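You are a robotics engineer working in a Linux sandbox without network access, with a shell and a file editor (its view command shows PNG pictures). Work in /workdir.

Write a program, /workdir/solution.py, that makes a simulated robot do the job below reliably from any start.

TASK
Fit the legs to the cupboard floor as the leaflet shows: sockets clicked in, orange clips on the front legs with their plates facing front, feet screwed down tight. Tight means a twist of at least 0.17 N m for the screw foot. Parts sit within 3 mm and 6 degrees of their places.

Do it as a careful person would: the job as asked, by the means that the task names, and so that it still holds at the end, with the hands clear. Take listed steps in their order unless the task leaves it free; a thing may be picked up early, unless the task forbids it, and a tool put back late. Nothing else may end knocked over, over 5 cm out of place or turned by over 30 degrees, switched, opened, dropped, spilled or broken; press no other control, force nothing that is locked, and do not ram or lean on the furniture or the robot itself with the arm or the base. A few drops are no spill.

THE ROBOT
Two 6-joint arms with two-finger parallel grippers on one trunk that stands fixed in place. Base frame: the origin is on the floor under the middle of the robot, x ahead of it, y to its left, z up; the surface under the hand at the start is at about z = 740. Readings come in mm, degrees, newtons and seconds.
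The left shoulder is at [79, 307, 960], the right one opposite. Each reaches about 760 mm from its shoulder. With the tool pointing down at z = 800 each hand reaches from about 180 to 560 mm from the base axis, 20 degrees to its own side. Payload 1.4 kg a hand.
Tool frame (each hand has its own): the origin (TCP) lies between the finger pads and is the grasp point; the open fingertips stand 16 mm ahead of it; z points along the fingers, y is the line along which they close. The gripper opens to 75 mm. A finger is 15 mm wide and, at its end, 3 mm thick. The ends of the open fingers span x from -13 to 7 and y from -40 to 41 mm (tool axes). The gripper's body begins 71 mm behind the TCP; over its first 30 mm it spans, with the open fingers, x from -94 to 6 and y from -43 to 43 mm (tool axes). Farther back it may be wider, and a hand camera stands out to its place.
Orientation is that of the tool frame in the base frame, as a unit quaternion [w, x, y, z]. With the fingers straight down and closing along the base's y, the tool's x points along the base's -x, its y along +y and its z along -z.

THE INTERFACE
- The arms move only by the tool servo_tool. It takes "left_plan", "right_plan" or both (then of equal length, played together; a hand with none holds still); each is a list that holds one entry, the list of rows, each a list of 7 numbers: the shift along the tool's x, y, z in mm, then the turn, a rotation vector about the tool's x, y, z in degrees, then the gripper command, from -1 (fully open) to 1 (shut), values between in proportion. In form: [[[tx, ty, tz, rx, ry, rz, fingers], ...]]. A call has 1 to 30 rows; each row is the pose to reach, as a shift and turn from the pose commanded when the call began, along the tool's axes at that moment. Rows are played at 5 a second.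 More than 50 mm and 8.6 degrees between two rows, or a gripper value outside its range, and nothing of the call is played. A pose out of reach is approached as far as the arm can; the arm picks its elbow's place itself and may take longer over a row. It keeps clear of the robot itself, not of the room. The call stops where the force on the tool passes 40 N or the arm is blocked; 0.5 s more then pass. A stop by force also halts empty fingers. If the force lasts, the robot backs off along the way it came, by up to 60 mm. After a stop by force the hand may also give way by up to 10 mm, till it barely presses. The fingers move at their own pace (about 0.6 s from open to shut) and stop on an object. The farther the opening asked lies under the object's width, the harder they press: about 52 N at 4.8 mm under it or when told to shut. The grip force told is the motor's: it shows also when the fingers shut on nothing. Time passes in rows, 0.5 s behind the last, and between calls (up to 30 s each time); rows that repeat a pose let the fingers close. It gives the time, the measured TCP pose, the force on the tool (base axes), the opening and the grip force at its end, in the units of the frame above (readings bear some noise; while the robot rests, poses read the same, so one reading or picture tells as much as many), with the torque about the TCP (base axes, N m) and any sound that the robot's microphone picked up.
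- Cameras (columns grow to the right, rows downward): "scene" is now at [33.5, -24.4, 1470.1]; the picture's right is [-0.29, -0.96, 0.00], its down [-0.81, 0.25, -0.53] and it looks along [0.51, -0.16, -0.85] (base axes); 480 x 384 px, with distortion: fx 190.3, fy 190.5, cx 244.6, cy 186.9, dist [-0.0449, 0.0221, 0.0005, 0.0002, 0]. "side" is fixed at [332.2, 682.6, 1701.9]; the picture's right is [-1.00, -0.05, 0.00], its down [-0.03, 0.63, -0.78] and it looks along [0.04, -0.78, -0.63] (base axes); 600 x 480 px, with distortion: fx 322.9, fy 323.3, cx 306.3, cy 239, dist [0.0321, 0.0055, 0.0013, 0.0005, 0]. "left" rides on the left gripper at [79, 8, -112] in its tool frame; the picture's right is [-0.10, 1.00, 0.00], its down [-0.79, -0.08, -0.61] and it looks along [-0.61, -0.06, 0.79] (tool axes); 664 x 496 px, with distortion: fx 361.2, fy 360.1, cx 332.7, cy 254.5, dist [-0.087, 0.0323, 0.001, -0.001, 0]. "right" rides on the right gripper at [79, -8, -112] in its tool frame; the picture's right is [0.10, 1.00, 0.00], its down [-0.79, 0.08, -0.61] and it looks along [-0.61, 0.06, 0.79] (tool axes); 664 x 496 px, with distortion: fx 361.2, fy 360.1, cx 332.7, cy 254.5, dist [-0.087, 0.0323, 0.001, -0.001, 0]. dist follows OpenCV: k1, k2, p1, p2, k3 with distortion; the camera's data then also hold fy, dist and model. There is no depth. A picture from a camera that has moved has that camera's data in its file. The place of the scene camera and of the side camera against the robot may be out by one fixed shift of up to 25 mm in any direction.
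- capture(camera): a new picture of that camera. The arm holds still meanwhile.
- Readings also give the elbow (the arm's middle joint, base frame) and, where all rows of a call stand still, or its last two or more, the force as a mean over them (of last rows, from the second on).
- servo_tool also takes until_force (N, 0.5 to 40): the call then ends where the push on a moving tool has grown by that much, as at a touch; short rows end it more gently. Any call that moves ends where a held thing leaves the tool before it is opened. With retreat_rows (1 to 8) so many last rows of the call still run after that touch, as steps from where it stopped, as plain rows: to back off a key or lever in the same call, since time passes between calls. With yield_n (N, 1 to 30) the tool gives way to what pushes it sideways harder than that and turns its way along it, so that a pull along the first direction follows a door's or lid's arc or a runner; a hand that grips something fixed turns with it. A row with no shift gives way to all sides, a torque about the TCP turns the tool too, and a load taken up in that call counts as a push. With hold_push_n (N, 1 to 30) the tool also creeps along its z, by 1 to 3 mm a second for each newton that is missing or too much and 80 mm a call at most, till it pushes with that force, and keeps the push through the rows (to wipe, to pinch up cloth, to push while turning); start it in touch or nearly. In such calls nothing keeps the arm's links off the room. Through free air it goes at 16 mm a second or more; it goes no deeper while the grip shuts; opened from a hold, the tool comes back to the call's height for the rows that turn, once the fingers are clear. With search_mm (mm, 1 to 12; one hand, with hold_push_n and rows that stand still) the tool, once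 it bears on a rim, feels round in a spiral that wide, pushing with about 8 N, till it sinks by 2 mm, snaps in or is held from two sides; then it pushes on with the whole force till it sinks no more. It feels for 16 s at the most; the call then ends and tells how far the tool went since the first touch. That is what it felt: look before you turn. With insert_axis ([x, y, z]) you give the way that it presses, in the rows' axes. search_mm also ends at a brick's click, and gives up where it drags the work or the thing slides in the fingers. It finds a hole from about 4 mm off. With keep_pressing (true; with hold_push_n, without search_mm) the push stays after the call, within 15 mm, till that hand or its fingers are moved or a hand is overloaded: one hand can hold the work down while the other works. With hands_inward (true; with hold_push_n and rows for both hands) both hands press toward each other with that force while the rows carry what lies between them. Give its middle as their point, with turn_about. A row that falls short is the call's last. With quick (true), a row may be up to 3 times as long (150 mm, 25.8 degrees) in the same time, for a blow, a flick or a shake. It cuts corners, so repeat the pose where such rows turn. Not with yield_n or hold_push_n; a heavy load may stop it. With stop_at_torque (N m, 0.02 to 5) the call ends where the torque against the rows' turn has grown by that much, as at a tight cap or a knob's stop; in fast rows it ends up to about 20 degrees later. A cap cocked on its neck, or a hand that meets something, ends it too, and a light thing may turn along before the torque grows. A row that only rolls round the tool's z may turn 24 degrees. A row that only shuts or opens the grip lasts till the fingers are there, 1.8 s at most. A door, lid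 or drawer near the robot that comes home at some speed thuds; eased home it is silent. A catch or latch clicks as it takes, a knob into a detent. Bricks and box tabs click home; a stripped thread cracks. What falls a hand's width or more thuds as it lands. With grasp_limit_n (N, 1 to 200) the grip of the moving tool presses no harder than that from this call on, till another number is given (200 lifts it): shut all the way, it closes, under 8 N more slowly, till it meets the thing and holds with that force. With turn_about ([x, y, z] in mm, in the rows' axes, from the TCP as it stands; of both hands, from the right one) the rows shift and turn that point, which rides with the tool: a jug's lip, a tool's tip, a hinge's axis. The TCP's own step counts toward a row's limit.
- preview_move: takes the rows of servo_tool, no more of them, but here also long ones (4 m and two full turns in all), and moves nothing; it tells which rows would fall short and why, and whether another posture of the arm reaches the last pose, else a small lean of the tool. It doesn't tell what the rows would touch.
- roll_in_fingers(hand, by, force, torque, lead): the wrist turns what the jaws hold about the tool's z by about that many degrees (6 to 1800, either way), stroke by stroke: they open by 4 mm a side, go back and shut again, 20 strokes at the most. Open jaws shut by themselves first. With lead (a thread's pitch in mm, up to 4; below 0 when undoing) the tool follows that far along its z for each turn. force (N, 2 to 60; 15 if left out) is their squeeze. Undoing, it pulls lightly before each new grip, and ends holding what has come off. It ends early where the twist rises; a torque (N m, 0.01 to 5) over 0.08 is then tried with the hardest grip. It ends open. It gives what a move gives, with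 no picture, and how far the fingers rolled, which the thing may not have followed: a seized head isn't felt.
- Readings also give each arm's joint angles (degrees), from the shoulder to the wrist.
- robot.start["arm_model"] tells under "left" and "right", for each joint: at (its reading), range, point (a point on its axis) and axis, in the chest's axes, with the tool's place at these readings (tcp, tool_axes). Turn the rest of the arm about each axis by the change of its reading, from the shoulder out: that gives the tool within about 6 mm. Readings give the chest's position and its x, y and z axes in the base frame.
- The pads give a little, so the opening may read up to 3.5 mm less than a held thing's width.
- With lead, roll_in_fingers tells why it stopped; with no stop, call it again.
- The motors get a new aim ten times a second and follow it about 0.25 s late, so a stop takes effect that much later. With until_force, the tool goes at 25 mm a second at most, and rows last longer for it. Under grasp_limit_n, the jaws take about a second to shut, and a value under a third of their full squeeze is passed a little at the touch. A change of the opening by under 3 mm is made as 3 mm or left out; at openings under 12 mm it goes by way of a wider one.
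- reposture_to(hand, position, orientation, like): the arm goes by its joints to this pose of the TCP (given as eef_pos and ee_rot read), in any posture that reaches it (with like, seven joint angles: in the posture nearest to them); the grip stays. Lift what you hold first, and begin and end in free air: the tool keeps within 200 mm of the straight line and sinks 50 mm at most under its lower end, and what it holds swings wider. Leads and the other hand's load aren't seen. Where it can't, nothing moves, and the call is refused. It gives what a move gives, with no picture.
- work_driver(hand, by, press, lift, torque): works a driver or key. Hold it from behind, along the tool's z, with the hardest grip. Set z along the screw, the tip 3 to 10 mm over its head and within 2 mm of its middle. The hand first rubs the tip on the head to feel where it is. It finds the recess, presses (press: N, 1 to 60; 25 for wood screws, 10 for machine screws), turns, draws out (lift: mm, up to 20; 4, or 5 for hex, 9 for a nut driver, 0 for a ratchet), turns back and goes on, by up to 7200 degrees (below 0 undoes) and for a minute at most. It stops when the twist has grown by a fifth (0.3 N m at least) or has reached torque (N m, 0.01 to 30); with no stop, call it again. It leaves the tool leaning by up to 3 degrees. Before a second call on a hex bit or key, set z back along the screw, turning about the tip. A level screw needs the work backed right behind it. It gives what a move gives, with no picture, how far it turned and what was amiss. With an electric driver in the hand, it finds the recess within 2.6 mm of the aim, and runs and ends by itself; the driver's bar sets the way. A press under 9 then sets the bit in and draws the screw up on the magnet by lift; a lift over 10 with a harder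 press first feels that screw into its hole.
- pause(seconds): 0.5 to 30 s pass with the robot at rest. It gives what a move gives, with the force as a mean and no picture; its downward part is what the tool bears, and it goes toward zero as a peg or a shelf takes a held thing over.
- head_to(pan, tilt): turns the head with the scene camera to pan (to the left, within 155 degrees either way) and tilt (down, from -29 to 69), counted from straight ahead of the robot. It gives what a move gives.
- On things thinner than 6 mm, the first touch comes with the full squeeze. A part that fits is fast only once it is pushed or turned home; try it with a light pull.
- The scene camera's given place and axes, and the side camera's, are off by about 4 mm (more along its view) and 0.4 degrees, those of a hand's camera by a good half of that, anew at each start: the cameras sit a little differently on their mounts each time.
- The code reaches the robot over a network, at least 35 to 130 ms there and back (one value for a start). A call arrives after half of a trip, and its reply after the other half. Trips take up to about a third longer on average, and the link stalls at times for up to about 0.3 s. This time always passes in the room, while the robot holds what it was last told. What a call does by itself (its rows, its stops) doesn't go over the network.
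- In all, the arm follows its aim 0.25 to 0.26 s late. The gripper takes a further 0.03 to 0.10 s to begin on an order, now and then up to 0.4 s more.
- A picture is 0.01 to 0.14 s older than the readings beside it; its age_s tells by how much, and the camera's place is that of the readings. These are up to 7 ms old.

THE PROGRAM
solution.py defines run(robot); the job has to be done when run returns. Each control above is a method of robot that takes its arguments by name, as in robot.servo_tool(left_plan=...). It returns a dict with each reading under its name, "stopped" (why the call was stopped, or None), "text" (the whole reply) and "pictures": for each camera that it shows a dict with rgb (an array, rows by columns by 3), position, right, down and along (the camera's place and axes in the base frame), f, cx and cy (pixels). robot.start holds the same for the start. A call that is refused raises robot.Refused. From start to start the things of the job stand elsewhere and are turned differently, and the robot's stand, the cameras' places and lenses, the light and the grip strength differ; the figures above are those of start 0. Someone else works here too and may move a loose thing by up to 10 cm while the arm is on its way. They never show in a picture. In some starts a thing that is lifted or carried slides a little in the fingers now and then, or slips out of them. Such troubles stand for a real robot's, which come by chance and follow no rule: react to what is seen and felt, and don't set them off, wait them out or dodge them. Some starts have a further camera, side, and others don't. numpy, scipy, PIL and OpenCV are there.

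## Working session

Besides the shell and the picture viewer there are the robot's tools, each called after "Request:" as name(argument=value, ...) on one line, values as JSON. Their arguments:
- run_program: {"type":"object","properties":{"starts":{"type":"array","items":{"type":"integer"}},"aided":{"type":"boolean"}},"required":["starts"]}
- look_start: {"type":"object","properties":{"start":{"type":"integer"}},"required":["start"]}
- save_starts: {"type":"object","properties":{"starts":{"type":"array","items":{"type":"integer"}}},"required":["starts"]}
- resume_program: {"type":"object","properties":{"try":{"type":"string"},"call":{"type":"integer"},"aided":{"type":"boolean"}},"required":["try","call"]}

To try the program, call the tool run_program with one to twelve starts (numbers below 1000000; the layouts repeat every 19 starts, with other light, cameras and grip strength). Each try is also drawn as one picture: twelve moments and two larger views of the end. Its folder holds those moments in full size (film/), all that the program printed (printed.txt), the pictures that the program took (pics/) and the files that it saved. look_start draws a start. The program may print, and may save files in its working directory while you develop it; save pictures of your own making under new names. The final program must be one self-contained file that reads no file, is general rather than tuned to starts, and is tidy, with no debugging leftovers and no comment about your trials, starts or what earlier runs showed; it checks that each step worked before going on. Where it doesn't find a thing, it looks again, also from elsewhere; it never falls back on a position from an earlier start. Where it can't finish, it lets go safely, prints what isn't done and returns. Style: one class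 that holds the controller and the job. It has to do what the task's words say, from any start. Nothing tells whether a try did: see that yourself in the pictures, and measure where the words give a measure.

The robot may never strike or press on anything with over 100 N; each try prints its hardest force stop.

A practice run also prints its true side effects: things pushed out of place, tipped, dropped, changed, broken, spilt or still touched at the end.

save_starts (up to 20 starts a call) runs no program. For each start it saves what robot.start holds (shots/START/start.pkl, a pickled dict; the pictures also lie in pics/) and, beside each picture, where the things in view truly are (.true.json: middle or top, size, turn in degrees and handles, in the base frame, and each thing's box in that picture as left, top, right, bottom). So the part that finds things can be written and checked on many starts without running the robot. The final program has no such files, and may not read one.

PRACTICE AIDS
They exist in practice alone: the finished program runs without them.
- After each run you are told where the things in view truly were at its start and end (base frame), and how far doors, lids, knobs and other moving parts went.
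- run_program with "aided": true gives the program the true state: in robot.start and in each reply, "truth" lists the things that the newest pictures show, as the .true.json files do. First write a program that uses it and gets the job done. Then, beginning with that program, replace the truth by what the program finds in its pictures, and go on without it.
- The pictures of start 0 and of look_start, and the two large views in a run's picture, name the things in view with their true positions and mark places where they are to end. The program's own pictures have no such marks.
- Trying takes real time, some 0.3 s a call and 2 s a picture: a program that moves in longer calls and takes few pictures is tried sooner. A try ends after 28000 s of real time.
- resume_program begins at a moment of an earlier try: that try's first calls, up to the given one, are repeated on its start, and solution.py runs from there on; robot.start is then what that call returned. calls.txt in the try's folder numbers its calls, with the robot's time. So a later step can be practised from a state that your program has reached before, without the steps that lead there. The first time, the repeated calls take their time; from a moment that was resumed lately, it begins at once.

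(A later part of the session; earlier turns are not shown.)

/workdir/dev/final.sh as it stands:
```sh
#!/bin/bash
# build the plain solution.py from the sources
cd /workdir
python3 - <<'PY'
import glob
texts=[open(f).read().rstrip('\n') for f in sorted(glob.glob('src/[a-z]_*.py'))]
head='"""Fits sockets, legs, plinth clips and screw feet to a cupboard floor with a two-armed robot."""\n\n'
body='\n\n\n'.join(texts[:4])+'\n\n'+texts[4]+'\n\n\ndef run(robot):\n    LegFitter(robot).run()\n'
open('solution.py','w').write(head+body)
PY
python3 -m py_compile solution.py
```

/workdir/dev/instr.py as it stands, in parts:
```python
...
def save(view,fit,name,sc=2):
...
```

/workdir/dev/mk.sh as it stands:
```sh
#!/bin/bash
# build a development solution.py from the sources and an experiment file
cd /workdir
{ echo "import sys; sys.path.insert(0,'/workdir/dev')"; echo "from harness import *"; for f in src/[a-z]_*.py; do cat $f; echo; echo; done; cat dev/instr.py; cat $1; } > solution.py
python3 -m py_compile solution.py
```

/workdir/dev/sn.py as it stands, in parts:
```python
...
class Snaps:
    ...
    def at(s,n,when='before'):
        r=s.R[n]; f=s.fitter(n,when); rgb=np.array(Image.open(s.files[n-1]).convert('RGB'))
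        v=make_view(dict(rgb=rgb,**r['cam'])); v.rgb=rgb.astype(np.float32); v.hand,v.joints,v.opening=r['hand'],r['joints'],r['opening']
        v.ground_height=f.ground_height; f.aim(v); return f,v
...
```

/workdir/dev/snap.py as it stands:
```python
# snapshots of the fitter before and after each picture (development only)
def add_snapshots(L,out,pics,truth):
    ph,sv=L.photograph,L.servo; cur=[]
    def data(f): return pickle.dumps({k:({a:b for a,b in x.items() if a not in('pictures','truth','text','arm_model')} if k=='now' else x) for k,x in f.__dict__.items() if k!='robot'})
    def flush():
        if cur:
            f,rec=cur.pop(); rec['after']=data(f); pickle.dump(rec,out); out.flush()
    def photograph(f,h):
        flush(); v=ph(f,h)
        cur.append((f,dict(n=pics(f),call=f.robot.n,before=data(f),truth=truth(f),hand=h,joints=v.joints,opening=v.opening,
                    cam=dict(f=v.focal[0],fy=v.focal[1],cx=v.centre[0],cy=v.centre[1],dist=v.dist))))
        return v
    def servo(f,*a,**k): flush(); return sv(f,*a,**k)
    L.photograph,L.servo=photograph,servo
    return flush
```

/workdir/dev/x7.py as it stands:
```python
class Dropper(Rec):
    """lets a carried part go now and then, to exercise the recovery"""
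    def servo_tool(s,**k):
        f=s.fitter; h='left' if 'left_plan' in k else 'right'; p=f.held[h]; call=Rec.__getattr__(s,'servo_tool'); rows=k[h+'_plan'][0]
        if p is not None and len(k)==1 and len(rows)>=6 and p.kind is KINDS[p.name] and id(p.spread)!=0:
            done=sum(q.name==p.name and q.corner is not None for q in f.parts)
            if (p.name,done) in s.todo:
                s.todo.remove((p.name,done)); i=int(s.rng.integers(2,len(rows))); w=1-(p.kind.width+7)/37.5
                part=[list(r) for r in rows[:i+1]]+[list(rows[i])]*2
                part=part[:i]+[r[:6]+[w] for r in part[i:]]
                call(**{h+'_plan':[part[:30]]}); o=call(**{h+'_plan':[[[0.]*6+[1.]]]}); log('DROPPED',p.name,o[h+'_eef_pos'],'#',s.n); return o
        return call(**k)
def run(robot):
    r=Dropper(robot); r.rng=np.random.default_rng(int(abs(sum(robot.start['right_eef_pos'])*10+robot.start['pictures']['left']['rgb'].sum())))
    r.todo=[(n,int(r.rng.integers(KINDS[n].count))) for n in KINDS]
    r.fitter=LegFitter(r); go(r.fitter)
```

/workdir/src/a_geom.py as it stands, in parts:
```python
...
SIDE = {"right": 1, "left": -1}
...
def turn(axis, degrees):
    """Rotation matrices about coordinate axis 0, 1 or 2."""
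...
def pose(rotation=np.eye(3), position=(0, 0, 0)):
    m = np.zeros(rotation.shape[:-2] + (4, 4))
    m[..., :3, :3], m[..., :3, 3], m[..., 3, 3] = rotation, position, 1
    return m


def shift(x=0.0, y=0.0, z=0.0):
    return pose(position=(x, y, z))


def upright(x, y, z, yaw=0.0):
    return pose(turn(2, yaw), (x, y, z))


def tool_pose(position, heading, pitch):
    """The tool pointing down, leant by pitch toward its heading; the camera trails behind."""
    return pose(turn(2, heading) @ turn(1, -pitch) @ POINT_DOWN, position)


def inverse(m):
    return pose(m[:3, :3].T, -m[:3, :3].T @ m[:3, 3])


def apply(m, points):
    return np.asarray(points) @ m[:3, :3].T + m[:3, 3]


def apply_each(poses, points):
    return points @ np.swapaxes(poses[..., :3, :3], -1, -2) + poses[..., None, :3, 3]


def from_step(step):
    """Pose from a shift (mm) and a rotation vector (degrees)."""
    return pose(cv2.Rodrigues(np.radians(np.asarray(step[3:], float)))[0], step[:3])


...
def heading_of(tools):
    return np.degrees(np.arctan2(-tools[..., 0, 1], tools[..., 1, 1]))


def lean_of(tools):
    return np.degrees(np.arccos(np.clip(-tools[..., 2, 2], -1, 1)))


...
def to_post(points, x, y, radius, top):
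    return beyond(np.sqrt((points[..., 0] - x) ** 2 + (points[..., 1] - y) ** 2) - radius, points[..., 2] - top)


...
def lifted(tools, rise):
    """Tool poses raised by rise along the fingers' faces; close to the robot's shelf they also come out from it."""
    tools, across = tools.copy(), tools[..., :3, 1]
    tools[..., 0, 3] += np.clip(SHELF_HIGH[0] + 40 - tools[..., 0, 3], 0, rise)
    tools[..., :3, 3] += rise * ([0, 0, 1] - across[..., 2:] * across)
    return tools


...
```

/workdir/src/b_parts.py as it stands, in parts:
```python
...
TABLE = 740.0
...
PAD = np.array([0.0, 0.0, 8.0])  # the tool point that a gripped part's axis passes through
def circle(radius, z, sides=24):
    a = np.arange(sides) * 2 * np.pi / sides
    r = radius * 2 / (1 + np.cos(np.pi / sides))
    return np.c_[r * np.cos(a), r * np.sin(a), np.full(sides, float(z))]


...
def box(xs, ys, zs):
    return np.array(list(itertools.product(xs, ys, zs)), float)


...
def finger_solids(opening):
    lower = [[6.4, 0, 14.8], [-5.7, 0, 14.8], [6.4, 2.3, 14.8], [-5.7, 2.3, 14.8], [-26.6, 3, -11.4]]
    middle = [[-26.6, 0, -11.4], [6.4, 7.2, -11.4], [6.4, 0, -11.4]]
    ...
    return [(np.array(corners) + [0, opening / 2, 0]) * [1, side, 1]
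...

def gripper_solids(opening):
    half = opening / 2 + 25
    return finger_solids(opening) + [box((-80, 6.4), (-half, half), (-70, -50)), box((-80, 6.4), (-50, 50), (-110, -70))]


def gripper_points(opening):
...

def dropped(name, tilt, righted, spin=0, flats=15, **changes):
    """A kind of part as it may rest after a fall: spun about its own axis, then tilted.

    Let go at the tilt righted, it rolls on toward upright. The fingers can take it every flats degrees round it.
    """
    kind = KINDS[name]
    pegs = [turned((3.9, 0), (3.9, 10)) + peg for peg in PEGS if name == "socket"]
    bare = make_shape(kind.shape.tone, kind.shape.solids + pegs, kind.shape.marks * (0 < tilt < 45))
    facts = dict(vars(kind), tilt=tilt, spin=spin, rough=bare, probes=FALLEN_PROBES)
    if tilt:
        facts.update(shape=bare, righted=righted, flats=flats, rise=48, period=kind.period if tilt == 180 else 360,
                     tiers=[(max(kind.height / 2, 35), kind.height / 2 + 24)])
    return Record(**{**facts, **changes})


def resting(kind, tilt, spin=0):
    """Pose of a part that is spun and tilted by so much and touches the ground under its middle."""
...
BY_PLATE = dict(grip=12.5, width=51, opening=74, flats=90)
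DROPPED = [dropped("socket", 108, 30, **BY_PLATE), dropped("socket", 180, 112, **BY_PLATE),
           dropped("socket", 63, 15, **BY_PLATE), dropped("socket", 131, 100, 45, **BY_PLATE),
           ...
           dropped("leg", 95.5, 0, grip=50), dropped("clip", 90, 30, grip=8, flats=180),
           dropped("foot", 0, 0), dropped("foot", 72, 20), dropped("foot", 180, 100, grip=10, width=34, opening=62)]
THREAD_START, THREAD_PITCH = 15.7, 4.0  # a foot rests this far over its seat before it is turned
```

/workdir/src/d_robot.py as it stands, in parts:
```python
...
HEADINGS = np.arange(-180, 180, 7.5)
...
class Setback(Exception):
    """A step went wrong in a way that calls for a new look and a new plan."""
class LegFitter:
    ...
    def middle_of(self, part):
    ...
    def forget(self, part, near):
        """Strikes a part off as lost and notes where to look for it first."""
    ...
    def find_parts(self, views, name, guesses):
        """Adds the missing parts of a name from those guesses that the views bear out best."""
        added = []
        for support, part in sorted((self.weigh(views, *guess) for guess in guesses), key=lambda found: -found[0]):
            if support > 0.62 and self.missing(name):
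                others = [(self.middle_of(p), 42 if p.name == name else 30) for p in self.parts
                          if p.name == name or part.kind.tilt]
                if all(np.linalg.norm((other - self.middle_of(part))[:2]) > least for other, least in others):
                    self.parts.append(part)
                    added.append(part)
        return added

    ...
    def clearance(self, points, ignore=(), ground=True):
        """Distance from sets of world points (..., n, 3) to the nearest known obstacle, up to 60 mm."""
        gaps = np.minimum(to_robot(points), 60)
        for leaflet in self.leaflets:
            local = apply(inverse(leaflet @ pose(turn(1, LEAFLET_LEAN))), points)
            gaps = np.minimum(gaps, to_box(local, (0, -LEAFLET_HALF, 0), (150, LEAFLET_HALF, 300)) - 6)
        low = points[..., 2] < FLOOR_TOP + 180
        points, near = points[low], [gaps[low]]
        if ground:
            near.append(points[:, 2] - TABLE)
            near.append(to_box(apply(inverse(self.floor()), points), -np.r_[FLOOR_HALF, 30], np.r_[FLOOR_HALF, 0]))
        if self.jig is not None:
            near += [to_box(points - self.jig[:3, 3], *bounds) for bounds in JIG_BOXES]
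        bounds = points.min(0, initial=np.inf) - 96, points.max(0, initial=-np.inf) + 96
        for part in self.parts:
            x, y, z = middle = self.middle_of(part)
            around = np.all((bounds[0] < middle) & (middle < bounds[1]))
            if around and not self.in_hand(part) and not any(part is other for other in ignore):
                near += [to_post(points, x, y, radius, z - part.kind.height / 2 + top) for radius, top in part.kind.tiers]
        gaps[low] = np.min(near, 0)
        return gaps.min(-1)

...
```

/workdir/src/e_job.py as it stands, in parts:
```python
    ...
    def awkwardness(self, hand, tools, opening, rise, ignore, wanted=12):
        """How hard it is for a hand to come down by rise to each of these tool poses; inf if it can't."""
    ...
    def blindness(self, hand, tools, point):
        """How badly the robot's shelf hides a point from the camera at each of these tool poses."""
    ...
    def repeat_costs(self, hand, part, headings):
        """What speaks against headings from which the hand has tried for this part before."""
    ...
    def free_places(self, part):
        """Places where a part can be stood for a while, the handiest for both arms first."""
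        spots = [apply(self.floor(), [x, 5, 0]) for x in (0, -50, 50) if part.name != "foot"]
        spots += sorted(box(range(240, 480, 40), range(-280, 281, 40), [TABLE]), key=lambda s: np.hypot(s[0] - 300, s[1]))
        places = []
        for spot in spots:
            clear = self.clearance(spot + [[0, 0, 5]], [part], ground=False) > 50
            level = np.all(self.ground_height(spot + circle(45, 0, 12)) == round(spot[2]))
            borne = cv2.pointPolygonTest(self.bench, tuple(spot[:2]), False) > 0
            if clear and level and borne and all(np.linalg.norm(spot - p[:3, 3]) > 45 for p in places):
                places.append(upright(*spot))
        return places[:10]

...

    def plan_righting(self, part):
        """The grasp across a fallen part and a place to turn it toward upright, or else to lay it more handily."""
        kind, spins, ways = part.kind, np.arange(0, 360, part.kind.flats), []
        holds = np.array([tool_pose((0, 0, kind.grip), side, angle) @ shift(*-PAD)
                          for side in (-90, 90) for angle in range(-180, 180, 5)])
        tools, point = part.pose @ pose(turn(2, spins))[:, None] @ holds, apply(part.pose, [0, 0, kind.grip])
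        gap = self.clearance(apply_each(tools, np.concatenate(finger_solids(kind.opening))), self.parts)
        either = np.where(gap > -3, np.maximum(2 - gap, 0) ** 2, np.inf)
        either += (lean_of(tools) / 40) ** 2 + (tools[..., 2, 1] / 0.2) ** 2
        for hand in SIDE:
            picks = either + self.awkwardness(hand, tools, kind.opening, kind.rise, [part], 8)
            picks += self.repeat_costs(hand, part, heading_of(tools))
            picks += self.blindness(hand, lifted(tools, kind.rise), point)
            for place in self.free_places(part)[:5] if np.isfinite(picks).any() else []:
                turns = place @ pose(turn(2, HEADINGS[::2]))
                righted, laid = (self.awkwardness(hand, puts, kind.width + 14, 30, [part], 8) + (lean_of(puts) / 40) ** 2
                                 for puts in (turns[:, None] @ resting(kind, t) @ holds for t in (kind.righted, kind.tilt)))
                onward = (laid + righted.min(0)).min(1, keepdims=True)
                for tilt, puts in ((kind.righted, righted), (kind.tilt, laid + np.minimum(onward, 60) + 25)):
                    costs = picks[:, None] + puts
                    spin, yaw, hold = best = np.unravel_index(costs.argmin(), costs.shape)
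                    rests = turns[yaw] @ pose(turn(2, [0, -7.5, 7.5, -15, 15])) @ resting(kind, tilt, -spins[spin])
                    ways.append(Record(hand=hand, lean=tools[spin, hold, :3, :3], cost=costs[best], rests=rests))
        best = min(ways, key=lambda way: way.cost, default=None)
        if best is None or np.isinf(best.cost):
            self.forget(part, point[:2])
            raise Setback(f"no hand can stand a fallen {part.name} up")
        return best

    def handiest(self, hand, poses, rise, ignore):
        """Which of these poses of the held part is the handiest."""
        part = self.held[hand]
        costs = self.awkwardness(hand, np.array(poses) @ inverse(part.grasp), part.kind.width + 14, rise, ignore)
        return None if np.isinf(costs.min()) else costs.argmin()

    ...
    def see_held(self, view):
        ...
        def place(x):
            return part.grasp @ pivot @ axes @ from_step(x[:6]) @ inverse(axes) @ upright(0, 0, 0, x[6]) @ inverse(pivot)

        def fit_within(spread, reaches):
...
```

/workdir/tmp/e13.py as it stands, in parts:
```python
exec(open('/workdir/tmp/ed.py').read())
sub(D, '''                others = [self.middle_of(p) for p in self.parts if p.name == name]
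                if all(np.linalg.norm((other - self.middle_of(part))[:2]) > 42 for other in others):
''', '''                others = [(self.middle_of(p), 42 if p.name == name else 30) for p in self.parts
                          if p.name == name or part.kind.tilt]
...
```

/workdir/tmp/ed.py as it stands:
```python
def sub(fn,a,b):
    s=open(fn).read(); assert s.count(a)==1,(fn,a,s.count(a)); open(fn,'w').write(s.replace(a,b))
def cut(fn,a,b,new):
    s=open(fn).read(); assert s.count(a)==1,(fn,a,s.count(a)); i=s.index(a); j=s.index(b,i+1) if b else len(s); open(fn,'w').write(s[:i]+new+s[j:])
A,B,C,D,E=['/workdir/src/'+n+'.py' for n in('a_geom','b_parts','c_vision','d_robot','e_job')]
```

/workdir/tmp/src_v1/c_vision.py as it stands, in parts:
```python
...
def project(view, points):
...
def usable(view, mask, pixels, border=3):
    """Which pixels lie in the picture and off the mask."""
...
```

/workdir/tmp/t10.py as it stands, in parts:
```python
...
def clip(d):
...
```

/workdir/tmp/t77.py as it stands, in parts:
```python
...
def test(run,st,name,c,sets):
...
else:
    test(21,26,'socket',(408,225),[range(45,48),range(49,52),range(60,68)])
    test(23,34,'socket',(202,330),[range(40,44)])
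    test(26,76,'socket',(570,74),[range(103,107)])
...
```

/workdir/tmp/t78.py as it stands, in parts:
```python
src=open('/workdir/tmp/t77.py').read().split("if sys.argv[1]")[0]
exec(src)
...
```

```bash
cd /workdir && for s in 113 112 108; do echo == $s; grep -E "SETBACK|DROPPED|RIGHTING|CRASH|END|SETDOWN|FOUND|^leaflet|^survey" runs/030_start$s/log.txt | cut -c1-200 | head -34; done
```

```text
== 113
FOUND leg [([365.0, -213.0], 6, 0), ([464.0, -215.0], -1, 0), ([608.0, -215.0], 41, 0), ([546.0, -219.0], 13, 0)] 0.9s 
FOUND socket [([506.0, 201.0], 1, 0), ([341.0, 227.0], 73, 0), ([602.0, 188.0], 3, 0), ([432.0, 202.0], 0, 0)] 0.7s 
FOUND clip [([359.0, -286.0], -41, 0), ([613.0, -297.0], -122, 0)] 1.6s 
FOUND foot [([598.0, 294.0], 0, 0), ([509.0, 350.0], 0, 0), ([361.0, 316.0], 0, 0), ([449.0, 275.0], 0, 0)] 0.1s 
leaflet [(array([815.4, -70.7, 740. ]), -86)] 0.8s
survey True floor [489.7 -17.4 -88.1] jig [427.1 350.1] 
DROPPED socket [407.8, 83.4, 854.0] # 64
SETBACK a socket slipped out of the fingers # 64 p 24 95.0
FOUND socket [([409.0, 83.0], 2, 0)] 9.7s []
DROPPED leg [539.8, -197.7, 908.8] # 264
SETBACK a leg slipped out of the fingers # 264 p 67 360.0
FOUND leg [([546.0, -210.0], 12, 0)] 3.3s []
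DROPPED clip [408.6, 79.4, 901.0] # 332
SETBACK a clip slipped out of the fingers # 332 p 83 447.1
FOUND clip [([454.0, -50.0], -28, 0)] 3.3s []
DROPPED foot [451.1, 222.8, 934.4] # 741
SETBACK a foot slipped out of the fingers # 741 p 149 1081.6
FOUND foot [] 1.0s [([507.0, 345.0, 756.0], 180), ([570.0, 88.0, 848.0], 0), ([410.0, 84.0, 848.0], 0), ([415.0, -126.0, 848.0], 0)]
FOUND foot [] 1.5s [([507.0, 345.0, 756.0], 180), ([570.0, 88.0, 848.0], 0), ([410.0, 84.0, 848.0], 0), ([415.0, -126.0, 848.0], 0)]
FOUND foot [([507.0, 349.0], 0, 180)] 2.0s [([507.0, 345.0, 756.0], 180)]
FOUND foot [] 2.1s [([507.0, 345.0, 756.0], 180), ([570.0, 88.0, 848.0], 0), ([410.0, 84.0, 848.0], 0), ([415.0, -126.0, 848.0], 0)]
SETBACK a foot can't be found # 805 p 169 1181.5
FOUND foot [] 0.9s [([507.0, 345.0, 756.0], 180), ([570.0, 88.0, 848.0], 0), ([410.0, 84.0, 848.0], 0), ([415.0, -126.0, 848.0], 0)]
FOUND foot [] 0.9s [([507.0, 345.0, 756.0], 180), ([570.0, 88.0, 848.0], 0), ([410.0, 84.0, 848.0], 0), ([415.0, -126.0, 848.0], 0)]
SETBACK a foot can't be found # 858 p 185 1259.3
FOUND foot [] 1.3s [([507.0, 345.0, 756.0], 180), ([570.0, 88.0, 848.0], 0), ([410.0, 84.0, 848.0], 0), ([415.0, -126.0, 848.0], 0)]
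FOUND foot [] 1.6s [([507.0, 345.0, 756.0], 180), ([570.0, 88.0, 848.0], 0), ([410.0, 84.0, 848.0], 0), ([415.0, -126.0, 848.0], 0)]
SETBACK a foot can't be found # 909 p 201 1336.0
FOUND foot [] 1.3s [([507.0, 345.0, 756.0], 180), ([570.0, 88.0, 848.0], 0), ([410.0, 84.0, 848.0], 0), ([415.0, -126.0, 848.0], 0)]
FOUND foot [] 1.8s [([507.0, 345.0, 756.0], 180), ([570.0, 88.0, 848.0], 0), ([410.0, 84.0, 848.0], 0), ([415.0, -126.0, 848.0], 0)]
SETBACK a foot can't be found # 962 p 217 1413.5
FOUND foot [] 1.0s [([507.0, 345.0, 756.0], 180), ([570.0, 88.0, 848.0], 0), ([410.0, 84.0, 848.0], 0), ([415.0, -126.0, 848.0], 0)]
FOUND foot [] 1.7s [([507.0, 345.0, 756.0], 180), ([570.0, 88.0, 848.0], 0), ([410.0, 84.0, 848.0], 0), ([415.0, -126.0, 848.0], 0)]
SETBACK a foot can't be found # 1013 p 233 1489.4
== 112
FOUND leg [([299.0, -206.0], 14, 0), ([502.0, -145.0], -3, 0), ([407.0, -202.0], 14, 0), ([234.0, -219.0], -2, 0)] 0.5s 
FOUND socket [([215.0, 203.0], -6, 0), ([312.0, 208.0], 1, 0), ([386.0, 208.0], 1, 0), ([471.0, 221.0], 68, 0)] 0.7s 
FOUND clip [([394.0, -304.0], -147, 0), ([283.0, -312.0], -67, 0)] 1.6s 
FOUND foot [([243.0, 295.0], 0, 0), ([591.0, 358.0], 0, 0), ([583.0, 216.0], 0, 0), ([381.0, 315.0], 0, 0)] 0.2s 
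leaflet [(array([682.1, -83.7, 740. ]), -102)] 1.0s
survey True floor [318.2  -3.8 -85.1] jig [277.6 351.7] 
DROPPED socket [478.1, 94.6, 894.7] # 64
SETBACK a socket slipped out of the fingers # 64 p 24 98.2
FOUND socket [([483.0, 112.0], 47, 0)] 7.0s []
SETBACK a socket slipped out of the fingers # 142 p 44 207.2
FOUND socket [([247.0, 82.0], 13, 0)] 5.6s []
SETBACK a leg slipped out of the fingers # 191 p 54 272.5
FOUND leg [([304.0, -180.0], 5, 0)] 3.9s []
DROPPED leg [391.4, -129.2, 967.4] # 261
SETBACK a leg slipped out of the fingers # 261 p 71 372.3
FOUND leg [([532.0, -241.0], -31, 95.5)] 2.8s [([507.0, -285.0, 756.0], 96)]
FOUND leg [([533.0, -242.0], -31, 95.5)] 3.3s [([507.0, -285.0, 756.0], 96)]
RIGHTING leg 95.5 right 57.8 -50 sway 5 to 0 [ 360. -200.  740.] cost 7.1 1.2s
SETDOWN True [ 360. -200.  740.] # 311
FOUND leg [([358.0, -197.0], 78, 0)] 4.0s []
DROPPED clip [287.0, -257.9, 918.9] # 370
SETBACK a clip slipped out of the fingers # 370 p 100 531.5
FOUND clip [([286.0, -272.0], -70, 0)] 2.5s []
DROPPED foot [405.2, -103.9, 910.3] # 623
SETBACK a foot slipped out of the fingers # 623 p 144 939.2
FOUND foot [] 1.0s [([244.0, 289.0, 756.0], 0), ([394.0, 103.0, 848.0], 0), ([252.0, -119.0, 848.0], 0), ([475.0, -69.0, 765.0], 154)]
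FOUND foot [] 1.4s [([244.0, 289.0, 756.0], 0), ([394.0, 103.0, 848.0], 0), ([252.0, -119.0, 848.0], 0), ([475.0, -69.0, 765.0], 154)]
FOUND foot [] 1.6s [([244.0, 289.0, 756.0], 0), ([394.0, 103.0, 848.0], 0), ([252.0, -119.0, 848.0], 0), ([475.0, -69.0, 765.0], 154)]
FOUND foot [] 1.5s [([235.0, 91.0, 848.0], 0), ([395.0, 104.0, 848.0], 0), ([252.0, -118.0, 848.0], 0), ([476.0, -69.0, 765.0], 154)]
FOUND foot [] 1.3s [([235.0, 91.0, 848.0], 0), ([395.0, 104.0, 848.0], 0), ([252.0, -118.0, 848.0], 0), ([476.0, -69.0, 765.0], 154)]
SETBACK a foot can't be found # 834 p 196 1257.0
FOUND foot [] 1.0s [([235.0, 91.0, 848.0], 0), ([395.0, 104.0, 848.0], 0), ([252.0, -118.0, 848.0], 0), ([476.0, -69.0, 765.0], 154)]
FOUND foot [] 0.7s [([235.0, 91.0, 848.0], 0), ([395.0, 104.0, 848.0], 0), ([252.0, -118.0, 848.0], 0), ([476.0, -69.0, 765.0], 154)]
SETBACK a foot can't be found # 881 p 212 1326.2
== 108
FOUND leg [([528.0, -313.0], 7, 0), ([358.0, -288.0], -3, 0), ([231.0, -222.0], 40, 0), ([236.0, -156.0], 17, 0)] 0.9s 
FOUND socket [([244.0, 159.0], 48, 0), ([351.0, 174.0], 81, 0), ([527.0, 157.0], 28, 0), ([444.0, 156.0], 7, 0)] 0.8s 
FOUND clip [([430.0, -298.0], -126, 0), ([278.0, -311.0], -57, 0)] 2.0s 
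FOUND foot [([549.0, 263.0], 0, 0), ([362.0, 265.0], 0, 0), ([441.0, 265.0], 0, 0), ([252.0, 252.0], 0, 0)] 0.2s 
leaflet [(array([754.5, -15.7, 740. ]), -94)] 0.9s
survey True floor [428.8 -75.  -91.8] jig [327.6 298.6] 
DROPPED socket [386.6, 136.1, 888.9] # 90
SETBACK a socket slipped out of the fingers # 90 p 29 141.7
FOUND socket [([375.0, 150.0], 74, 0)] 7.5s []
DROPPED leg [443.6, -184.4, 920.7] # 204
SETBACK a leg slipped out of the fingers # 204 p 55 319.2
FOUND leg [] 3.4s [([230.0, -224.0, 786.0], 0), ([357.0, 31.0, 809.0], 0), ([437.0, -279.0, 756.0], 96), ([527.0, -314.0, 786.0], 0)]
FOUND leg [] 5.5s [([230.0, -224.0, 786.0], 0), ([437.0, -279.0, 756.0], 96), ([527.0, -314.0, 786.0], 0)]
FOUND leg [] 9.7s [([230.0, -224.0, 786.0], 0), ([437.0, -279.0, 756.0], 96), ([527.0, -314.0, 786.0], 0)]
FOUND leg [] 4.9s [([230.0, -224.0, 786.0], 0), ([437.0, -279.0, 756.0], 96), ([510.0, -184.0, 809.0], 0)]
FOUND leg [] 8.4s [([230.0, -224.0, 786.0], 0), ([437.0, -279.0, 756.0], 96), ([510.0, -184.0, 809.0], 0)]
FOUND leg [] 5.0s [([350.0, -179.0, 809.0], 0), ([437.0, -279.0, 756.0], 96), ([510.0, -184.0, 809.0], 0)]
FOUND leg [] 9.2s [([350.0, -179.0, 809.0], 0), ([437.0, -279.0, 756.0], 96), ([510.0, -184.0, 809.0], 0)]
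SETBACK a leg can't be found # 408 p 118 641.8
FOUND leg [] 4.3s [([350.0, -179.0, 809.0], 0), ([357.0, 31.0, 809.0], 0), ([437.0, -279.0, 756.0], 96), ([510.0, -184.0, 809.0], 0)]
FOUND leg [] 9.1s [([350.0, -179.0, 809.0], 0), ([357.0, 31.0, 809.0], 0), ([437.0, -279.0, 756.0], 96), ([510.0, -184.0, 809.0], 0)]
SETBACK a leg can't be found # 455 p 134 724.0
FOUND leg [([338.0, 293.0], -106, 95.5)] 5.3s [([437.0, -279.0, 756.0], 96)]
FOUND leg [] 5.5s [([350.0, -179.0, 809.0], 0), ([437.0, -279.0, 756.0], 96), ([510.0, -184.0, 809.0], 0)]
FOUND leg [] 9.4s [([350.0, -179.0, 809.0], 0), ([357.0, 31.0, 809.0], 0), ([437.0, -279.0, 756.0], 96), ([510.0, -184.0, 809.0], 0)]
SETBACK a leg can't be found # 513 p 151 838.0
FOUND leg [] 3.1s [([350.0, -179.0, 809.0], 0), ([357.0, 31.0, 809.0], 0), ([437.0, -279.0, 756.0], 96), ([510.0, -184.0, 809.0], 0)]
FOUND leg [] 6.8s [([350.0, -179.0, 809.0], 0), ([357.0, 31.0, 809.0], 0), ([437.0, -279.0, 756.0], 96), ([510.0, -184.0, 809.0], 0)]
SETBACK a leg can't be found # 565 p 167 930.8
FOUND leg [] 5.1s [([350.0, -179.0, 809.0], 0), ([357.0, 31.0, 809.0], 0), ([437.0, -279.0, 756.0], 96), ([510.0, -184.0, 809.0], 0)]
FOUND leg [] 9.3s [([350.0, -179.0, 809.0], 0), ([437.0, -279.0, 756.0], 96), ([510.0, -184.0, 809.0], 0)]
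SETBACK a leg can't be found # 617 p 183 1021.4
FOUND leg [] 4.3s [([350.0, -179.0, 809.0], 0), ([357.0, 31.0, 809.0], 0), ([437.0, -279.0, 756.0], 96), ([510.0, -184.0, 809.0], 0)]
FOUND leg [] 8.7s [([350.0, -179.0, 809.0], 0), ([357.0, 31.0, 809.0], 0), ([437.0, -279.0, 756.0], 96), ([510.0, -184.0, 809.0], 0)]
```

```bash
cd /workdir && cat > tmp/e14.py <<'EOF'
exec(open('/workdir/tmp/ed.py').read())
sub(D, '''                others = [(self.middle_of(p), 42 if p.name == name else 30) for p in self.parts
                          if p.name == name or part.kind.tilt]
                if all(np.linalg.norm((other - self.middle_of(part))[:2]) > least for other, least in others):
''','''                others = [self.middle_of(p) for p in self.parts if p.name == name]
                if all(np.linalg.norm((other - self.middle_of(part))[:2]) > 42 for other in others):
''')
s=open('/workdir/tmp/t77.py').read()
s=s.replace("else:\n    test(21,26","elif sys.argv[1]=='e':\n    test(30,108,'leg',(437,-279),[range(56,59),range(59,67),range(119,127),range(135,143)])\nelif sys.argv[1]=='f':\n    test(30,113,'foot',(507,345),[range(150,153),range(161,169),range(161,170),range(178,186),range(194,202)])\n    test(30,112,'foot',(476,-69),[range(145,148),range(148,156),range(197,205)])\nelse:\n    test(21,26")
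open('/workdir/tmp/t77.py','w').write(s)
EOF
python3 tmp/e14.py && dev/mk.sh dev/x7.py && (python3 tmp/t77.py e > tmp/a.txt 2>&1 & python3 tmp/t77.py f > tmp/b.txt 2>&1; wait; cat tmp/a.txt tmp/b.txt); cat tmp/t70.py
```

```text
108 (437, -279) 56 58 [(0.74, [437, -278, 758], 95.5, 97), (0.61, [436, -276, 757], 95.5, 92)] | false [(0.54, [712, 44, 759], 95.5, 85)] 3 right (125.9, 2) 9 96 54.2 2
108 (437, -279) 59 66 [(0.67, [437, -280, 758], 95.5, 97), (0.63, [436, -280, 759], 95.5, 99)] | false [(0.52, [706, 67, 761], 95.5, 79)] 7 right (127.6, 2) 21 96 49.5 2
108 (437, -279) 119 126 [(0.65, [436, -278, 759], 95.5, 99)] | false [(0.61, [293, 301, 760], 95.5, 100)] 6 right (-50.6, 0) -22 96 45.0 2
108 (437, -279) 135 142 [(0.67, [439, -279, 758], 95.5, 97), (0.66, [439, -279, 758], 95.5, 97)] | false [(0.31, [174, -107, 786], 0, 0)] 6 
113 (507, 345) 150 152 [(0.42, [494, 352, 762], 72, 67)] | false [(0.55, [451, 519, 763], 72, 77)] 2 
113 (507, 345) 161 168 [(0.41, [495, 360, 762], 72, 66)] | false [(0.45, [437, 530, 756], 180, 180)] 2 
113 (507, 345) 161 169 [(0.6, [507, 349, 756], 180, 180), (0.48, [505, 348, 763], 72, 78)] | false [(0.49, [439, 519, 756], 180, 180)] 3 
113 (507, 345) 178 185 [(0.61, [509, 348, 756], 180, 180), (0.53, [508, 353, 756], 180, 180)] | false [(0.57, [562, 116, 781], 72, 79)] 2 
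113 (507, 345) 194 201 [(0.58, [508, 353, 756], 180, 180), (0.51, [506, 348, 763], 72, 76)] | false [(0.54, [382, 110, 762], 72, 73)] 3 
112 (476, -69) 145 147 [(0.56, [477, -60, 756], 180, 180), (0.54, [478, -65, 762], 72, 65)] | false [(0.43, [224, 199, 756], 0, 0)] 2 
112 (476, -69) 148 155 [(0.47, [475, -67, 763], 72, 77), (0.26, [466, -80, 774], 180, 180)] | false [(0.53, [217, -133, 783], 72, 86)] 2 
112 (476, -69) 197 204 [(0.37, [456, -76, 780], 72, 74), (0.32, [460, -73, 774], 180, 180)] | false [(0.48, [644, -61, 762], 72, 68)] 2 
exec(open('/workdir/dev/sn.py').read())
run,st,name=int(sys.argv[1]),int(sys.argv[2]),sys.argv[3]; ns=list(map(int,sys.argv[6:])); c=np.array([float(sys.argv[4]),float(sys.argv[5]),756])
S=Snaps(run,st); ims=[]
for n in ns:
    f,v=S.at(n,'after'); px=project(v,apply(v.from_world,c[None]))[0]
    if not usable(v,v.robot*0,px[None])[0]: continue
    im=np.clip((v.rgb/np.percentile(v.rgb,99))**0.7*240,0,255).astype(np.uint8).copy()
    e=cv2.morphologyEx(v.robot,cv2.MORPH_GRADIENT,np.ones((2,2),np.uint8))>0; im[e]=(0,255,255)
    cv2.circle(im,tuple(np.rint(px).astype(int)),3,(255,0,0),-1)
    im=cv2.resize(im[::-1,::-1],None,fx=.75,fy=.75,interpolation=cv2.INTER_AREA).copy(); cv2.putText(im,str(n),(5,20),0,.7,(255,0,0),2); ims.append(im)
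ims=ims[:6]
while len(ims)%3: ims.append(ims[0]*0)
Image.fromarray(np.concatenate([np.concatenate(ims[i:i+3],1) for i in range(0,len(ims),3)])).save('tmp/a.png')
```

```bash
cd /workdir && cat > tmp/t79.py <<'EOF'
exec(open('/workdir/dev/sn.py').read())
rows=[]
for run,st,c,ns in ((30,113,(507,347),range(150,202)),(30,112,(476,-65),range(145,205))):
    S=Snaps(run,st); ims=[]
    for n in ns:
        f,v=S.at(n,'after'); q=apply(v.from_world,np.array([[*c,756]])); px=project(v,q)[0]
        if not usable(v,v.robot,px[None],25)[0] or np.linalg.norm(q)>420: continue
        h=int(55*361/np.linalg.norm(q)); im=cv2.getRectSubPix(v.rgb,(2*h,2*h),tuple(map(float,px)))
        im=np.clip(im/np.percentile(v.rgb,99)*240,0,255).astype(np.uint8)
        im=cv2.resize(im[::-1,::-1],(200,200),interpolation=cv2.INTER_CUBIC).copy(); cv2.putText(im,str(n),(5,20),0,.6,(255,0,0),2); ims.append(im)
    ims=(ims+[ims[0]*0]*6)[:6]; rows.append(np.concatenate(ims,1))
Image.fromarray(np.concatenate(rows)).save('tmp/a.png')
EOF
python3 tmp/t79.py
```

```text
(no output)
```

View /workdir/tmp/a.png

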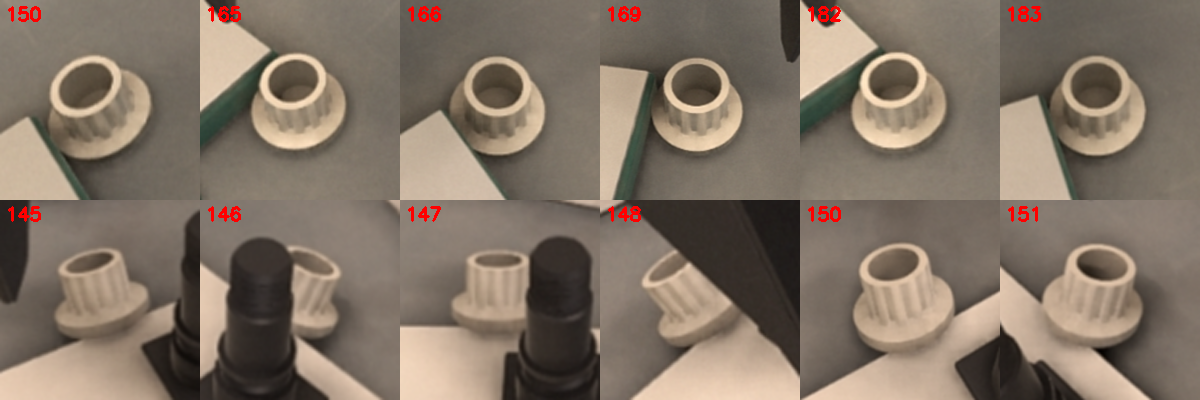

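```bash
cd /workdir && cat > tmp/e15.py <<'EOF'
exec(open('/workdir/tmp/ed.py').read())
sub(B, "def dropped(name, tilt, righted, spin=0, flats=15, **changes):", "def dropped(name, tilt, righted, spin=0, flats=15, marks=(), **changes):")
sub(B, "kind.shape.marks * (0 < tilt < 45))", "kind.shape.marks if 0 < tilt < 45 else marks)")
sub(B, '''dropped("foot", 0, 0), dropped("foot", 72, 20), dropped("foot", 180, 100, grip=10, width=34, opening=62)]''',
'''dropped("foot", 0, 0), dropped("foot", 20, 0), dropped("foot", 72, 20),
           dropped("foot", 180, 100, **BY_SLEEVE), dropped("foot", 157, 100, **BY_SLEEVE)]''')
sub(B, "DROPPED = [", "BY_SLEEVE = dict(grip=10, width=34, opening=62, marks=[circle(17, 0), circle(13, 0)])\nDROPPED = [")
EOF
python3 tmp/e15.py && dev/mk.sh dev/x7.py && python3 tmp/t77.py f
```

```text
113 (507, 345) 150 152 [(0.42, [494, 352, 762], 72, 67), (0.39, [497, 354, 765], 157, 154)] | false [(0.82, [562, 123, 786], 157, 138)] 3 
113 (507, 345) 161 168 [(0.41, [495, 360, 762], 72, 66)] | false [(0.53, [440, 510, 767], 157, 142)] 4 
113 (507, 345) 161 169 [(0.81, [507, 349, 756], 180, 180), (0.75, [507, 349, 756], 157, 179)] | false [(0.52, [438, 510, 767], 157, 142)] 4 left (-90.0, 30) 0 100 4.6 1
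113 (507, 345) 178 185 [(0.81, [507, 349, 756], 180, 180), (0.73, [508, 348, 757], 157, 178)] | false [(0.59, [570, 124, 786], 157, 131)] 4 left (-90.0, 30) 0 100 4.6 1
113 (507, 345) 194 201 [(0.81, [508, 349, 757], 157, 178), (0.79, [508, 349, 756], 180, 180)] | false [(0.58, [562, 117, 786], 157, 139)] 4 left (-92.6, 29) 1 100 4.5 1
112 (476, -69) 145 147 [(0.76, [474, -66, 766], 157, 147), (0.7, [459, -77, 785], 157, 146)] | false [(0.43, [224, 199, 756], 0, 0)] 3 left (8.8, -27) -2 100 3.2 1
112 (476, -69) 148 155 [(0.8, [477, -64, 765], 157, 153), (0.47, [475, -67, 763], 72, 77)] | false [(0.53, [217, -133, 783], 72, 86)] 4 left (-8.1, -24) -7 100 3.4 1
112 (476, -69) 197 204 [(0.45, [461, -72, 760], 20, 17), (0.37, [456, -76, 780], 72, 74)] | false [(0.48, [644, -61, 762], 72, 68)] 3 
```

```bash
cd /workdir && dev/final.sh && awk 'length>120{print FILENAME":"FNR": "length}' src/*.py && python3 - <<'EOF'
import ast,re,collections
src=open('/workdir/solution.py').read(); t=ast.parse(src)
words=collections.Counter(re.findall(r'[A-Za-z_][A-Za-z_0-9]*',src))
for n in ast.walk(t):
    if isinstance(n,(ast.FunctionDef,ast.ClassDef)) and words[n.name]<2: print('unused def',n.name)
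    if isinstance(n,ast.FunctionDef):
        stores={x.id for x in ast.walk(n) if isinstance(x,ast.Name) and isinstance(x.ctx,ast.Store)}|{a.arg for a in n.args.args}
        loads={x.id for x in ast.walk(n) if isinstance(x,ast.Name) and isinstance(x.ctx,ast.Load)}
        for v in stores-loads-{'_','self'}: print('unused local',n.name,v)
for n in t.body:
    if isinstance(n,ast.Assign):
        for x in ast.walk(n):
            if isinstance(x,ast.Name) and isinstance(x.ctx,ast.Store) and words[x.id]<2: print('unused const',x.id)
st={x.attr for x in ast.walk(t) if isinstance(x,ast.Attribute) and isinstance(x.ctx,ast.Store)}|{k.arg for x in ast.walk(t) if isinstance(x,ast.Call) and getattr(x.func,'id','') in('Record','make_kind','dict') for k in x.keywords}
ld={x.attr for x in ast.walk(t) if isinstance(x,ast.Attribute) and isinstance(x.ctx,ast.Load)}
print('attrs never read',st-ld)
print(len(src.splitlines()))
L=sorted(((n.end_lineno-n.lineno+1,n.name) for n in ast.walk(t) if isinstance(n,ast.FunctionDef)),reverse=True); print(L[:8])
EOF
grep -n "#" solution.py | grep -v -- "-----" | cut -c1-170
```

```text
src/b_parts.py:75: 121
src/d_robot.py:460: 122
src/e_job.py:74: 122
src/e_job.py:141: 121
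src/e_job.py:142: 124
src/e_job.py:181: 121
unused def __init__
attrs never read {None, 'extras'}
1803
[(52, 'screw'), (39, 'pick'), (32, 'survey'), (30, 'search'), (30, 'route'), (29, 'outline'), (29, 'locate'), (29, 'insert')]
20:SHELF_EDGE = (163, 0, 857)  # on the upper front edge of the robot's own shelf, which carries the arms
21:SHADE_REACH = 215  # nearer to the shelf than this, a part may stand in its shadow
22:SHELF_LOW, SHELF_HIGH = (-200, -470, 810), (168, 470, 861)  # the box round it that the hands keep out of
182:CORNERS = [(-105.0, -75.0), (105.0, -75.0), (-105.0, 85.0), (105.0, 85.0)]  # the front is at -y
187:JIG_LEAFLET = (205, 305, 0)  # like the boxes, from the tip of the green tab that holds the neighbouring jig down
188:PAD = np.array([0.0, 0.0, 8.0])  # the tool point that a gripped part's axis passes through
337:THREAD_START, THREAD_PITCH = 15.7, 4.0  # a foot rests this far over its seat before it is turned
574:# What is learnt about each arm: joint offsets, base shift and lean, camera mount, joint flex, joint play.
591:GRASP_SPREAD = np.array([2.5, 0.7, 2.5, 0.7, 3, 0.7, 5])  # shifts and turns in the fingers, then the part's own turn
912:        if shape.tone == "dark" and middle[0] < SHADE_REACH:  # its lit top may be brighter than the shadow
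946:            propped = 0 < kind.tilt < 45  # it only stays like that against the floor's edge
958:        if kind.tilt and sights:  # a fallen part has to look the same way in all views
1244:        self.bench = cv2.convexHull(borne[:, :2].astype(np.float32))  # the table surely reaches this far
1255:        if kind.shape.tone == "dark" and xs[0] < SHADE_REACH:  # no dark part stands out in the shelf's shadow
1342:        overhead = 25 * (name == "leg") * (PITCHES < -5)  # held like that, a leg hides its square peg from the camera
1357:        if part.name == "clip":  # the fingers have to keep off its plate and its gap
1416:        best.cost += 25 * (name == "leg" and part.pose[0, 3] < SHADE_REACH)  # its peg doesn't show in the shadow
1583:        if part.name == "clip":  # screwing the foot on will drag it back, the farther the more the hand leans
1585:        asides = [-0.5 * np.array(CORNERS[corner])] if part.name == "leg" else []  # a leg hides its own socket
```

```bash
cd /workdir && cat > tmp/e16.py <<'EOF'
exec(open('/workdir/tmp/ed.py').read())
sub(B, '''    half = opening / 2 + 25
    return finger_solids(opening) + [box((-80, 6.4), (-half, half), (-70, -50)), box((-80, 6.4), (-50, 50), (-110, -70))]
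''','''    half = opening / 2 + 25
    body = [box((-80, 6.4), (-half, half), (-70, -50)), box((-80, 6.4), (-50, 50), (-110, -70))]
    return finger_solids(opening) + body
''')
sub(D, '''                near += [to_post(points, x, y, radius, z - part.kind.height / 2 + top) for radius, top in part.kind.tiers]
''','''                bottom = z - part.kind.height / 2
                near += [to_post(points, x, y, radius, bottom + top) for radius, top in part.kind.tiers]
''')
sub(E, '''        spots += sorted(box(range(240, 480, 40), range(-280, 281, 40), [TABLE]), key=lambda s: np.hypot(s[0] - 300, s[1]))
''','''        grid = box(range(240, 480, 40), range(-280, 281, 40), [TABLE])
        spots += sorted(grid, key=lambda spot: np.hypot(spot[0] - 300, spot[1]))
''')
cut(E, "    def plan_righting(self, part):", "    def handiest", '''    def plan_righting(self, part):
        """The grasp across a fallen part and where to turn it toward upright, or else to lay it more handily."""
        kind, spins, ways = part.kind, np.arange(0, 360, part.kind.flats), []
        holds = np.array([tool_pose((0, 0, kind.grip), side, angle) @ shift(*-PAD)
                          for side in (-90, 90) for angle in range(-180, 180, 5)])
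        tools, point = part.pose @ pose(turn(2, spins))[:, None] @ holds, apply(part.pose, [0, 0, kind.grip])
        gap = self.clearance(apply_each(tools, np.concatenate(finger_solids(kind.opening))), self.parts)
        either = np.where(gap > -3, np.maximum(2 - gap, 0) ** 2, np.inf)
        either += (lean_of(tools) / 40) ** 2 + (tools[..., 2, 1] / 0.2) ** 2

        def put_costs(hand, turns, tilt):
            puts = turns[:, None] @ resting(kind, tilt) @ holds
            return self.awkwardness(hand, puts, kind.width + 14, 30, [part], 8) + (lean_of(puts) / 40) ** 2

        for hand in SIDE:
            picks = either + self.awkwardness(hand, tools, kind.opening, kind.rise, [part], 8)
            picks += self.repeat_costs(hand, part, heading_of(tools))
            picks += self.blindness(hand, lifted(tools, kind.rise), point)
            for place in self.free_places(part)[:5] if np.isfinite(picks).any() else []:
                turns = place @ pose(turn(2, HEADINGS[::2]))
                righted, laid = put_costs(hand, turns, kind.righted), put_costs(hand, turns, kind.tilt)
                onward = (laid + righted.min(0)).min(1, keepdims=True)
                for tilt, puts in ((kind.righted, righted), (kind.tilt, laid + np.minimum(onward, 60) + 25)):
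                    costs = picks[:, None] + puts
                    spin, yaw, hold = np.unravel_index(costs.argmin(), costs.shape)
                    rests = turns[yaw] @ pose(turn(2, [0, -7.5, 7.5, -15, 15])) @ resting(kind, tilt, -spins[spin])
                    ways.append(Record(hand=hand, lean=tools[spin, hold, :3, :3], cost=costs.min(), rests=rests))
        best = min(ways, key=lambda way: way.cost, default=None)
        if best is None or np.isinf(best.cost):
            self.forget(part, point[:2])
            raise Setback(f"no hand can stand a fallen {part.name} up")
        return best

''')
sub(E, '''            return part.grasp @ pivot @ axes @ from_step(x[:6]) @ inverse(axes) @ upright(0, 0, 0, x[6]) @ inverse(pivot)
''','''            change = axes @ from_step(x[:6]) @ inverse(axes) @ upright(0, 0, 0, x[6])
            return part.grasp @ pivot @ change @ inverse(pivot)
''')
EOF
python3 tmp/e16.py && dev/mk.sh dev/x7.py && python3 tmp/t77.py e && awk 'length>120{print FILENAME":"FNR": "length}' src/*.py; grep -E "SETBACK|DROPPED|RIGHTING|CRASH|END|SETDOWN|FOUND|TRAVEL" runs/030_start114/log.txt | cut -c1-160 | sed -n 5,30p;  grep -E "SETBACK|DROPPED|RIGHTING|CRASH|END|SETDOWN|FOUND|TRAVEL" runs/030_start110/log.txt | cut -c1-160 | sed -n 5,40p
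```

```text
108 (437, -279) 56 58 [(0.74, [437, -278, 758], 95.5, 97), (0.61, [436, -276, 757], 95.5, 92)] | false [(0.54, [712, 44, 759], 95.5, 85)] 3 right (125.9, 2) 9 96 54.2 2
108 (437, -279) 59 66 [(0.67, [437, -280, 758], 95.5, 97), (0.63, [436, -280, 759], 95.5, 99)] | false [(0.52, [706, 67, 761], 95.5, 79)] 7 right (127.6, 2) 21 96 49.5 2
108 (437, -279) 119 126 [(0.65, [436, -278, 759], 95.5, 99)] | false [(0.61, [293, 301, 760], 95.5, 100)] 5 right (-50.6, 0) -22 96 45.0 2
108 (437, -279) 135 142 [(0.67, [439, -279, 758], 95.5, 97), (0.66, [439, -279, 758], 95.5, 97)] | false [(0.31, [174, -107, 786], 0, 0)] 6 
DROPPED socket [495.9, -66.9, 882.5] # 89
SETBACK a socket slipped out of the fingers # 89 p 29 140.1
FOUND socket [([481.0, -43.0], -6, 0)] 9.8s []
DROPPED leg [554.0, -266.2, 964.0] # 237
SETBACK a leg slipped out of the fingers # 237 p 67 351.6
FOUND leg [([469.0, -328.0], 11, 95.5)] 4.8s [([479.0, -371.0, 756.0], 96)]
FOUND leg [([469.0, -328.0], 11, 95.5)] 5.9s [([479.0, -371.0, 756.0], 96)]
RIGHTING leg 95.5 right -79.2 19 sway -3 to 0 [ 405.5 -114.6  758. ] cost 28.8 1.1s
SETDOWN False [ 405.5 -114.6  758. ] # 261
SETBACK a fallen leg can't be brought to a free place # 261 p 74 393.9
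SETDOWN True [ 454.8 -168.6  778.9] # 270
FOUND leg [([451.0, -173.0], 160, 95.5)] 4.3s [([466.0, -127.0, 774.0], 96)]
FOUND leg [([450.0, -172.0], 159, 95.5)] 4.8s [([466.0, -127.0, 774.0], 96)]
RIGHTING leg 95.5 left -109.3 -54 sway 15 to 0 [ 405.5 -115.1  758. ] cost 12.6 1.5s
SETBACK a leg is not where it was # 290 p 81 452.8
FOUND leg [([451.0, -172.0], 160, 95.5)] 4.7s [([466.0, -127.0, 774.0], 96)]
FOUND leg [([451.0, -172.0], 160, 95.5)] 4.6s [([466.0, -127.0, 774.0], 96)]
RIGHTING leg 95.5 left 70.0 26 sway -6 to 0 [ 454.9 -123.4  758. ] cost 10.3 1.5s
SETDOWN True [ 454.9 -123.4  758. ] # 320
FOUND leg [([461.0, -127.0], 59, 0)] 3.7s []
DROPPED clip [460.3, -402.2, 897.6] # 363
SETBACK a clip slipped out of the fingers # 363 p 99 577.9
FOUND clip [([453.0, -418.0], -127, 0)] 2.4s []
DROPPED foot [440.6, 70.5, 906.8] # 529
SETBACK a foot slipped out of the fingers # 529 p 131 857.6
FOUND foot [([458.0, 80.0], 0, 0)] 1.4s []
SETBACK the fingers missed a socket # 83 p 28 133.4
FOUND socket [([353.0, 202.0], 75, 0)] 8.6s []
DROPPED socket [325.8, 135.6, 895.7] # 128
SETBACK a socket slipped out of the fingers # 128 p 38 205.6
FOUND socket [([341.0, 229.0], 165, 160)] 9.8s [([337.0, 234.0, 757.0], 180)]
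FOUND socket [([341.0, 229.0], 165, 160)] 9.7s [([337.0, 234.0, 757.0], 180)]
RIGHTING socket 160 left 75.2 24 sway 0 to 105 [415.9 -52.5 786.3] cost 3.4 2.0s
SETDOWN True [415.9 -52.5 786.3] # 178
FOUND socket [([419.0, -58.0], 53, 108)] 8.1s [([431.0, -61.0, 782.0], 109)]
FOUND socket [([419.0, -58.0], 53, 108)] 9.4s [([431.0, -61.0, 782.0], 109)]
RIGHTING socket 108 right -37.2 19 sway 0 to 30 [418.9 -64.3 768. ] cost 6.1 2.0s
SETDOWN True [418.9 -64.3 768. ] # 207
FOUND socket [([420.0, -62.0], 90, 0)] 8.4s []
DROPPED leg [461.1, 39.2, 921.1] # 250
SETBACK a leg slipped out of the fingers # 250 p 67 418.7
FOUND leg [([357.0, 38.0], -21, 95.5)] 3.8s [([338.0, 1.0, 774.0], 96)]
FOUND leg [([357.0, 38.0], -21, 95.5)] 5.1s [([338.0, 1.0, 774.0], 96)]
RIGHTING leg 95.5 right 67.1 -52 sway 0 to 0 [427.4 -64.5 758. ] cost 6.3 2.1s
SETDOWN True [427.4 -64.5 758. ] # 279
FOUND leg [([430.0, -65.0], 34, 0)] 3.0s []
DROPPED clip [395.1, -134.9, 901.3] # 403
SETBACK a clip slipped out of the fingers # 403 p 103 642.6
FOUND clip [([407.0, -153.0], -95, 0)] 2.3s []
DROPPED foot [477.6, 175.2, 909.5] # 580
SETBACK a foot slipped out of the fingers # 580 p 136 926.6
FOUND foot [([475.0, 184.0], 0, 0)] 1.3s []
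SETBACK a foot is not where it was # 592 p 141 943.3
FOUND foot [([537.0, 222.0], 0, 0)] 1.1s []
END 1503.0 950 196 cpu 157
```

```bash
cd /workdir && dev/final.sh && cp solution.py dev/fallback2.py && rm -rf tmp/src_v2 && cp -r src tmp/src_v2 && head -5 solution.py && tail -5 solution.py
```

```text
"""Fits sockets, legs, plinth clips and screw feet to a cupboard floor with a two-armed robot."""

import functools
import itertools
from types import SimpleNamespace as Record
        print("Not done: " + ", ".join(left) if left else "All legs are fitted.")


def run(robot):
    LegFitter(robot).run()
```

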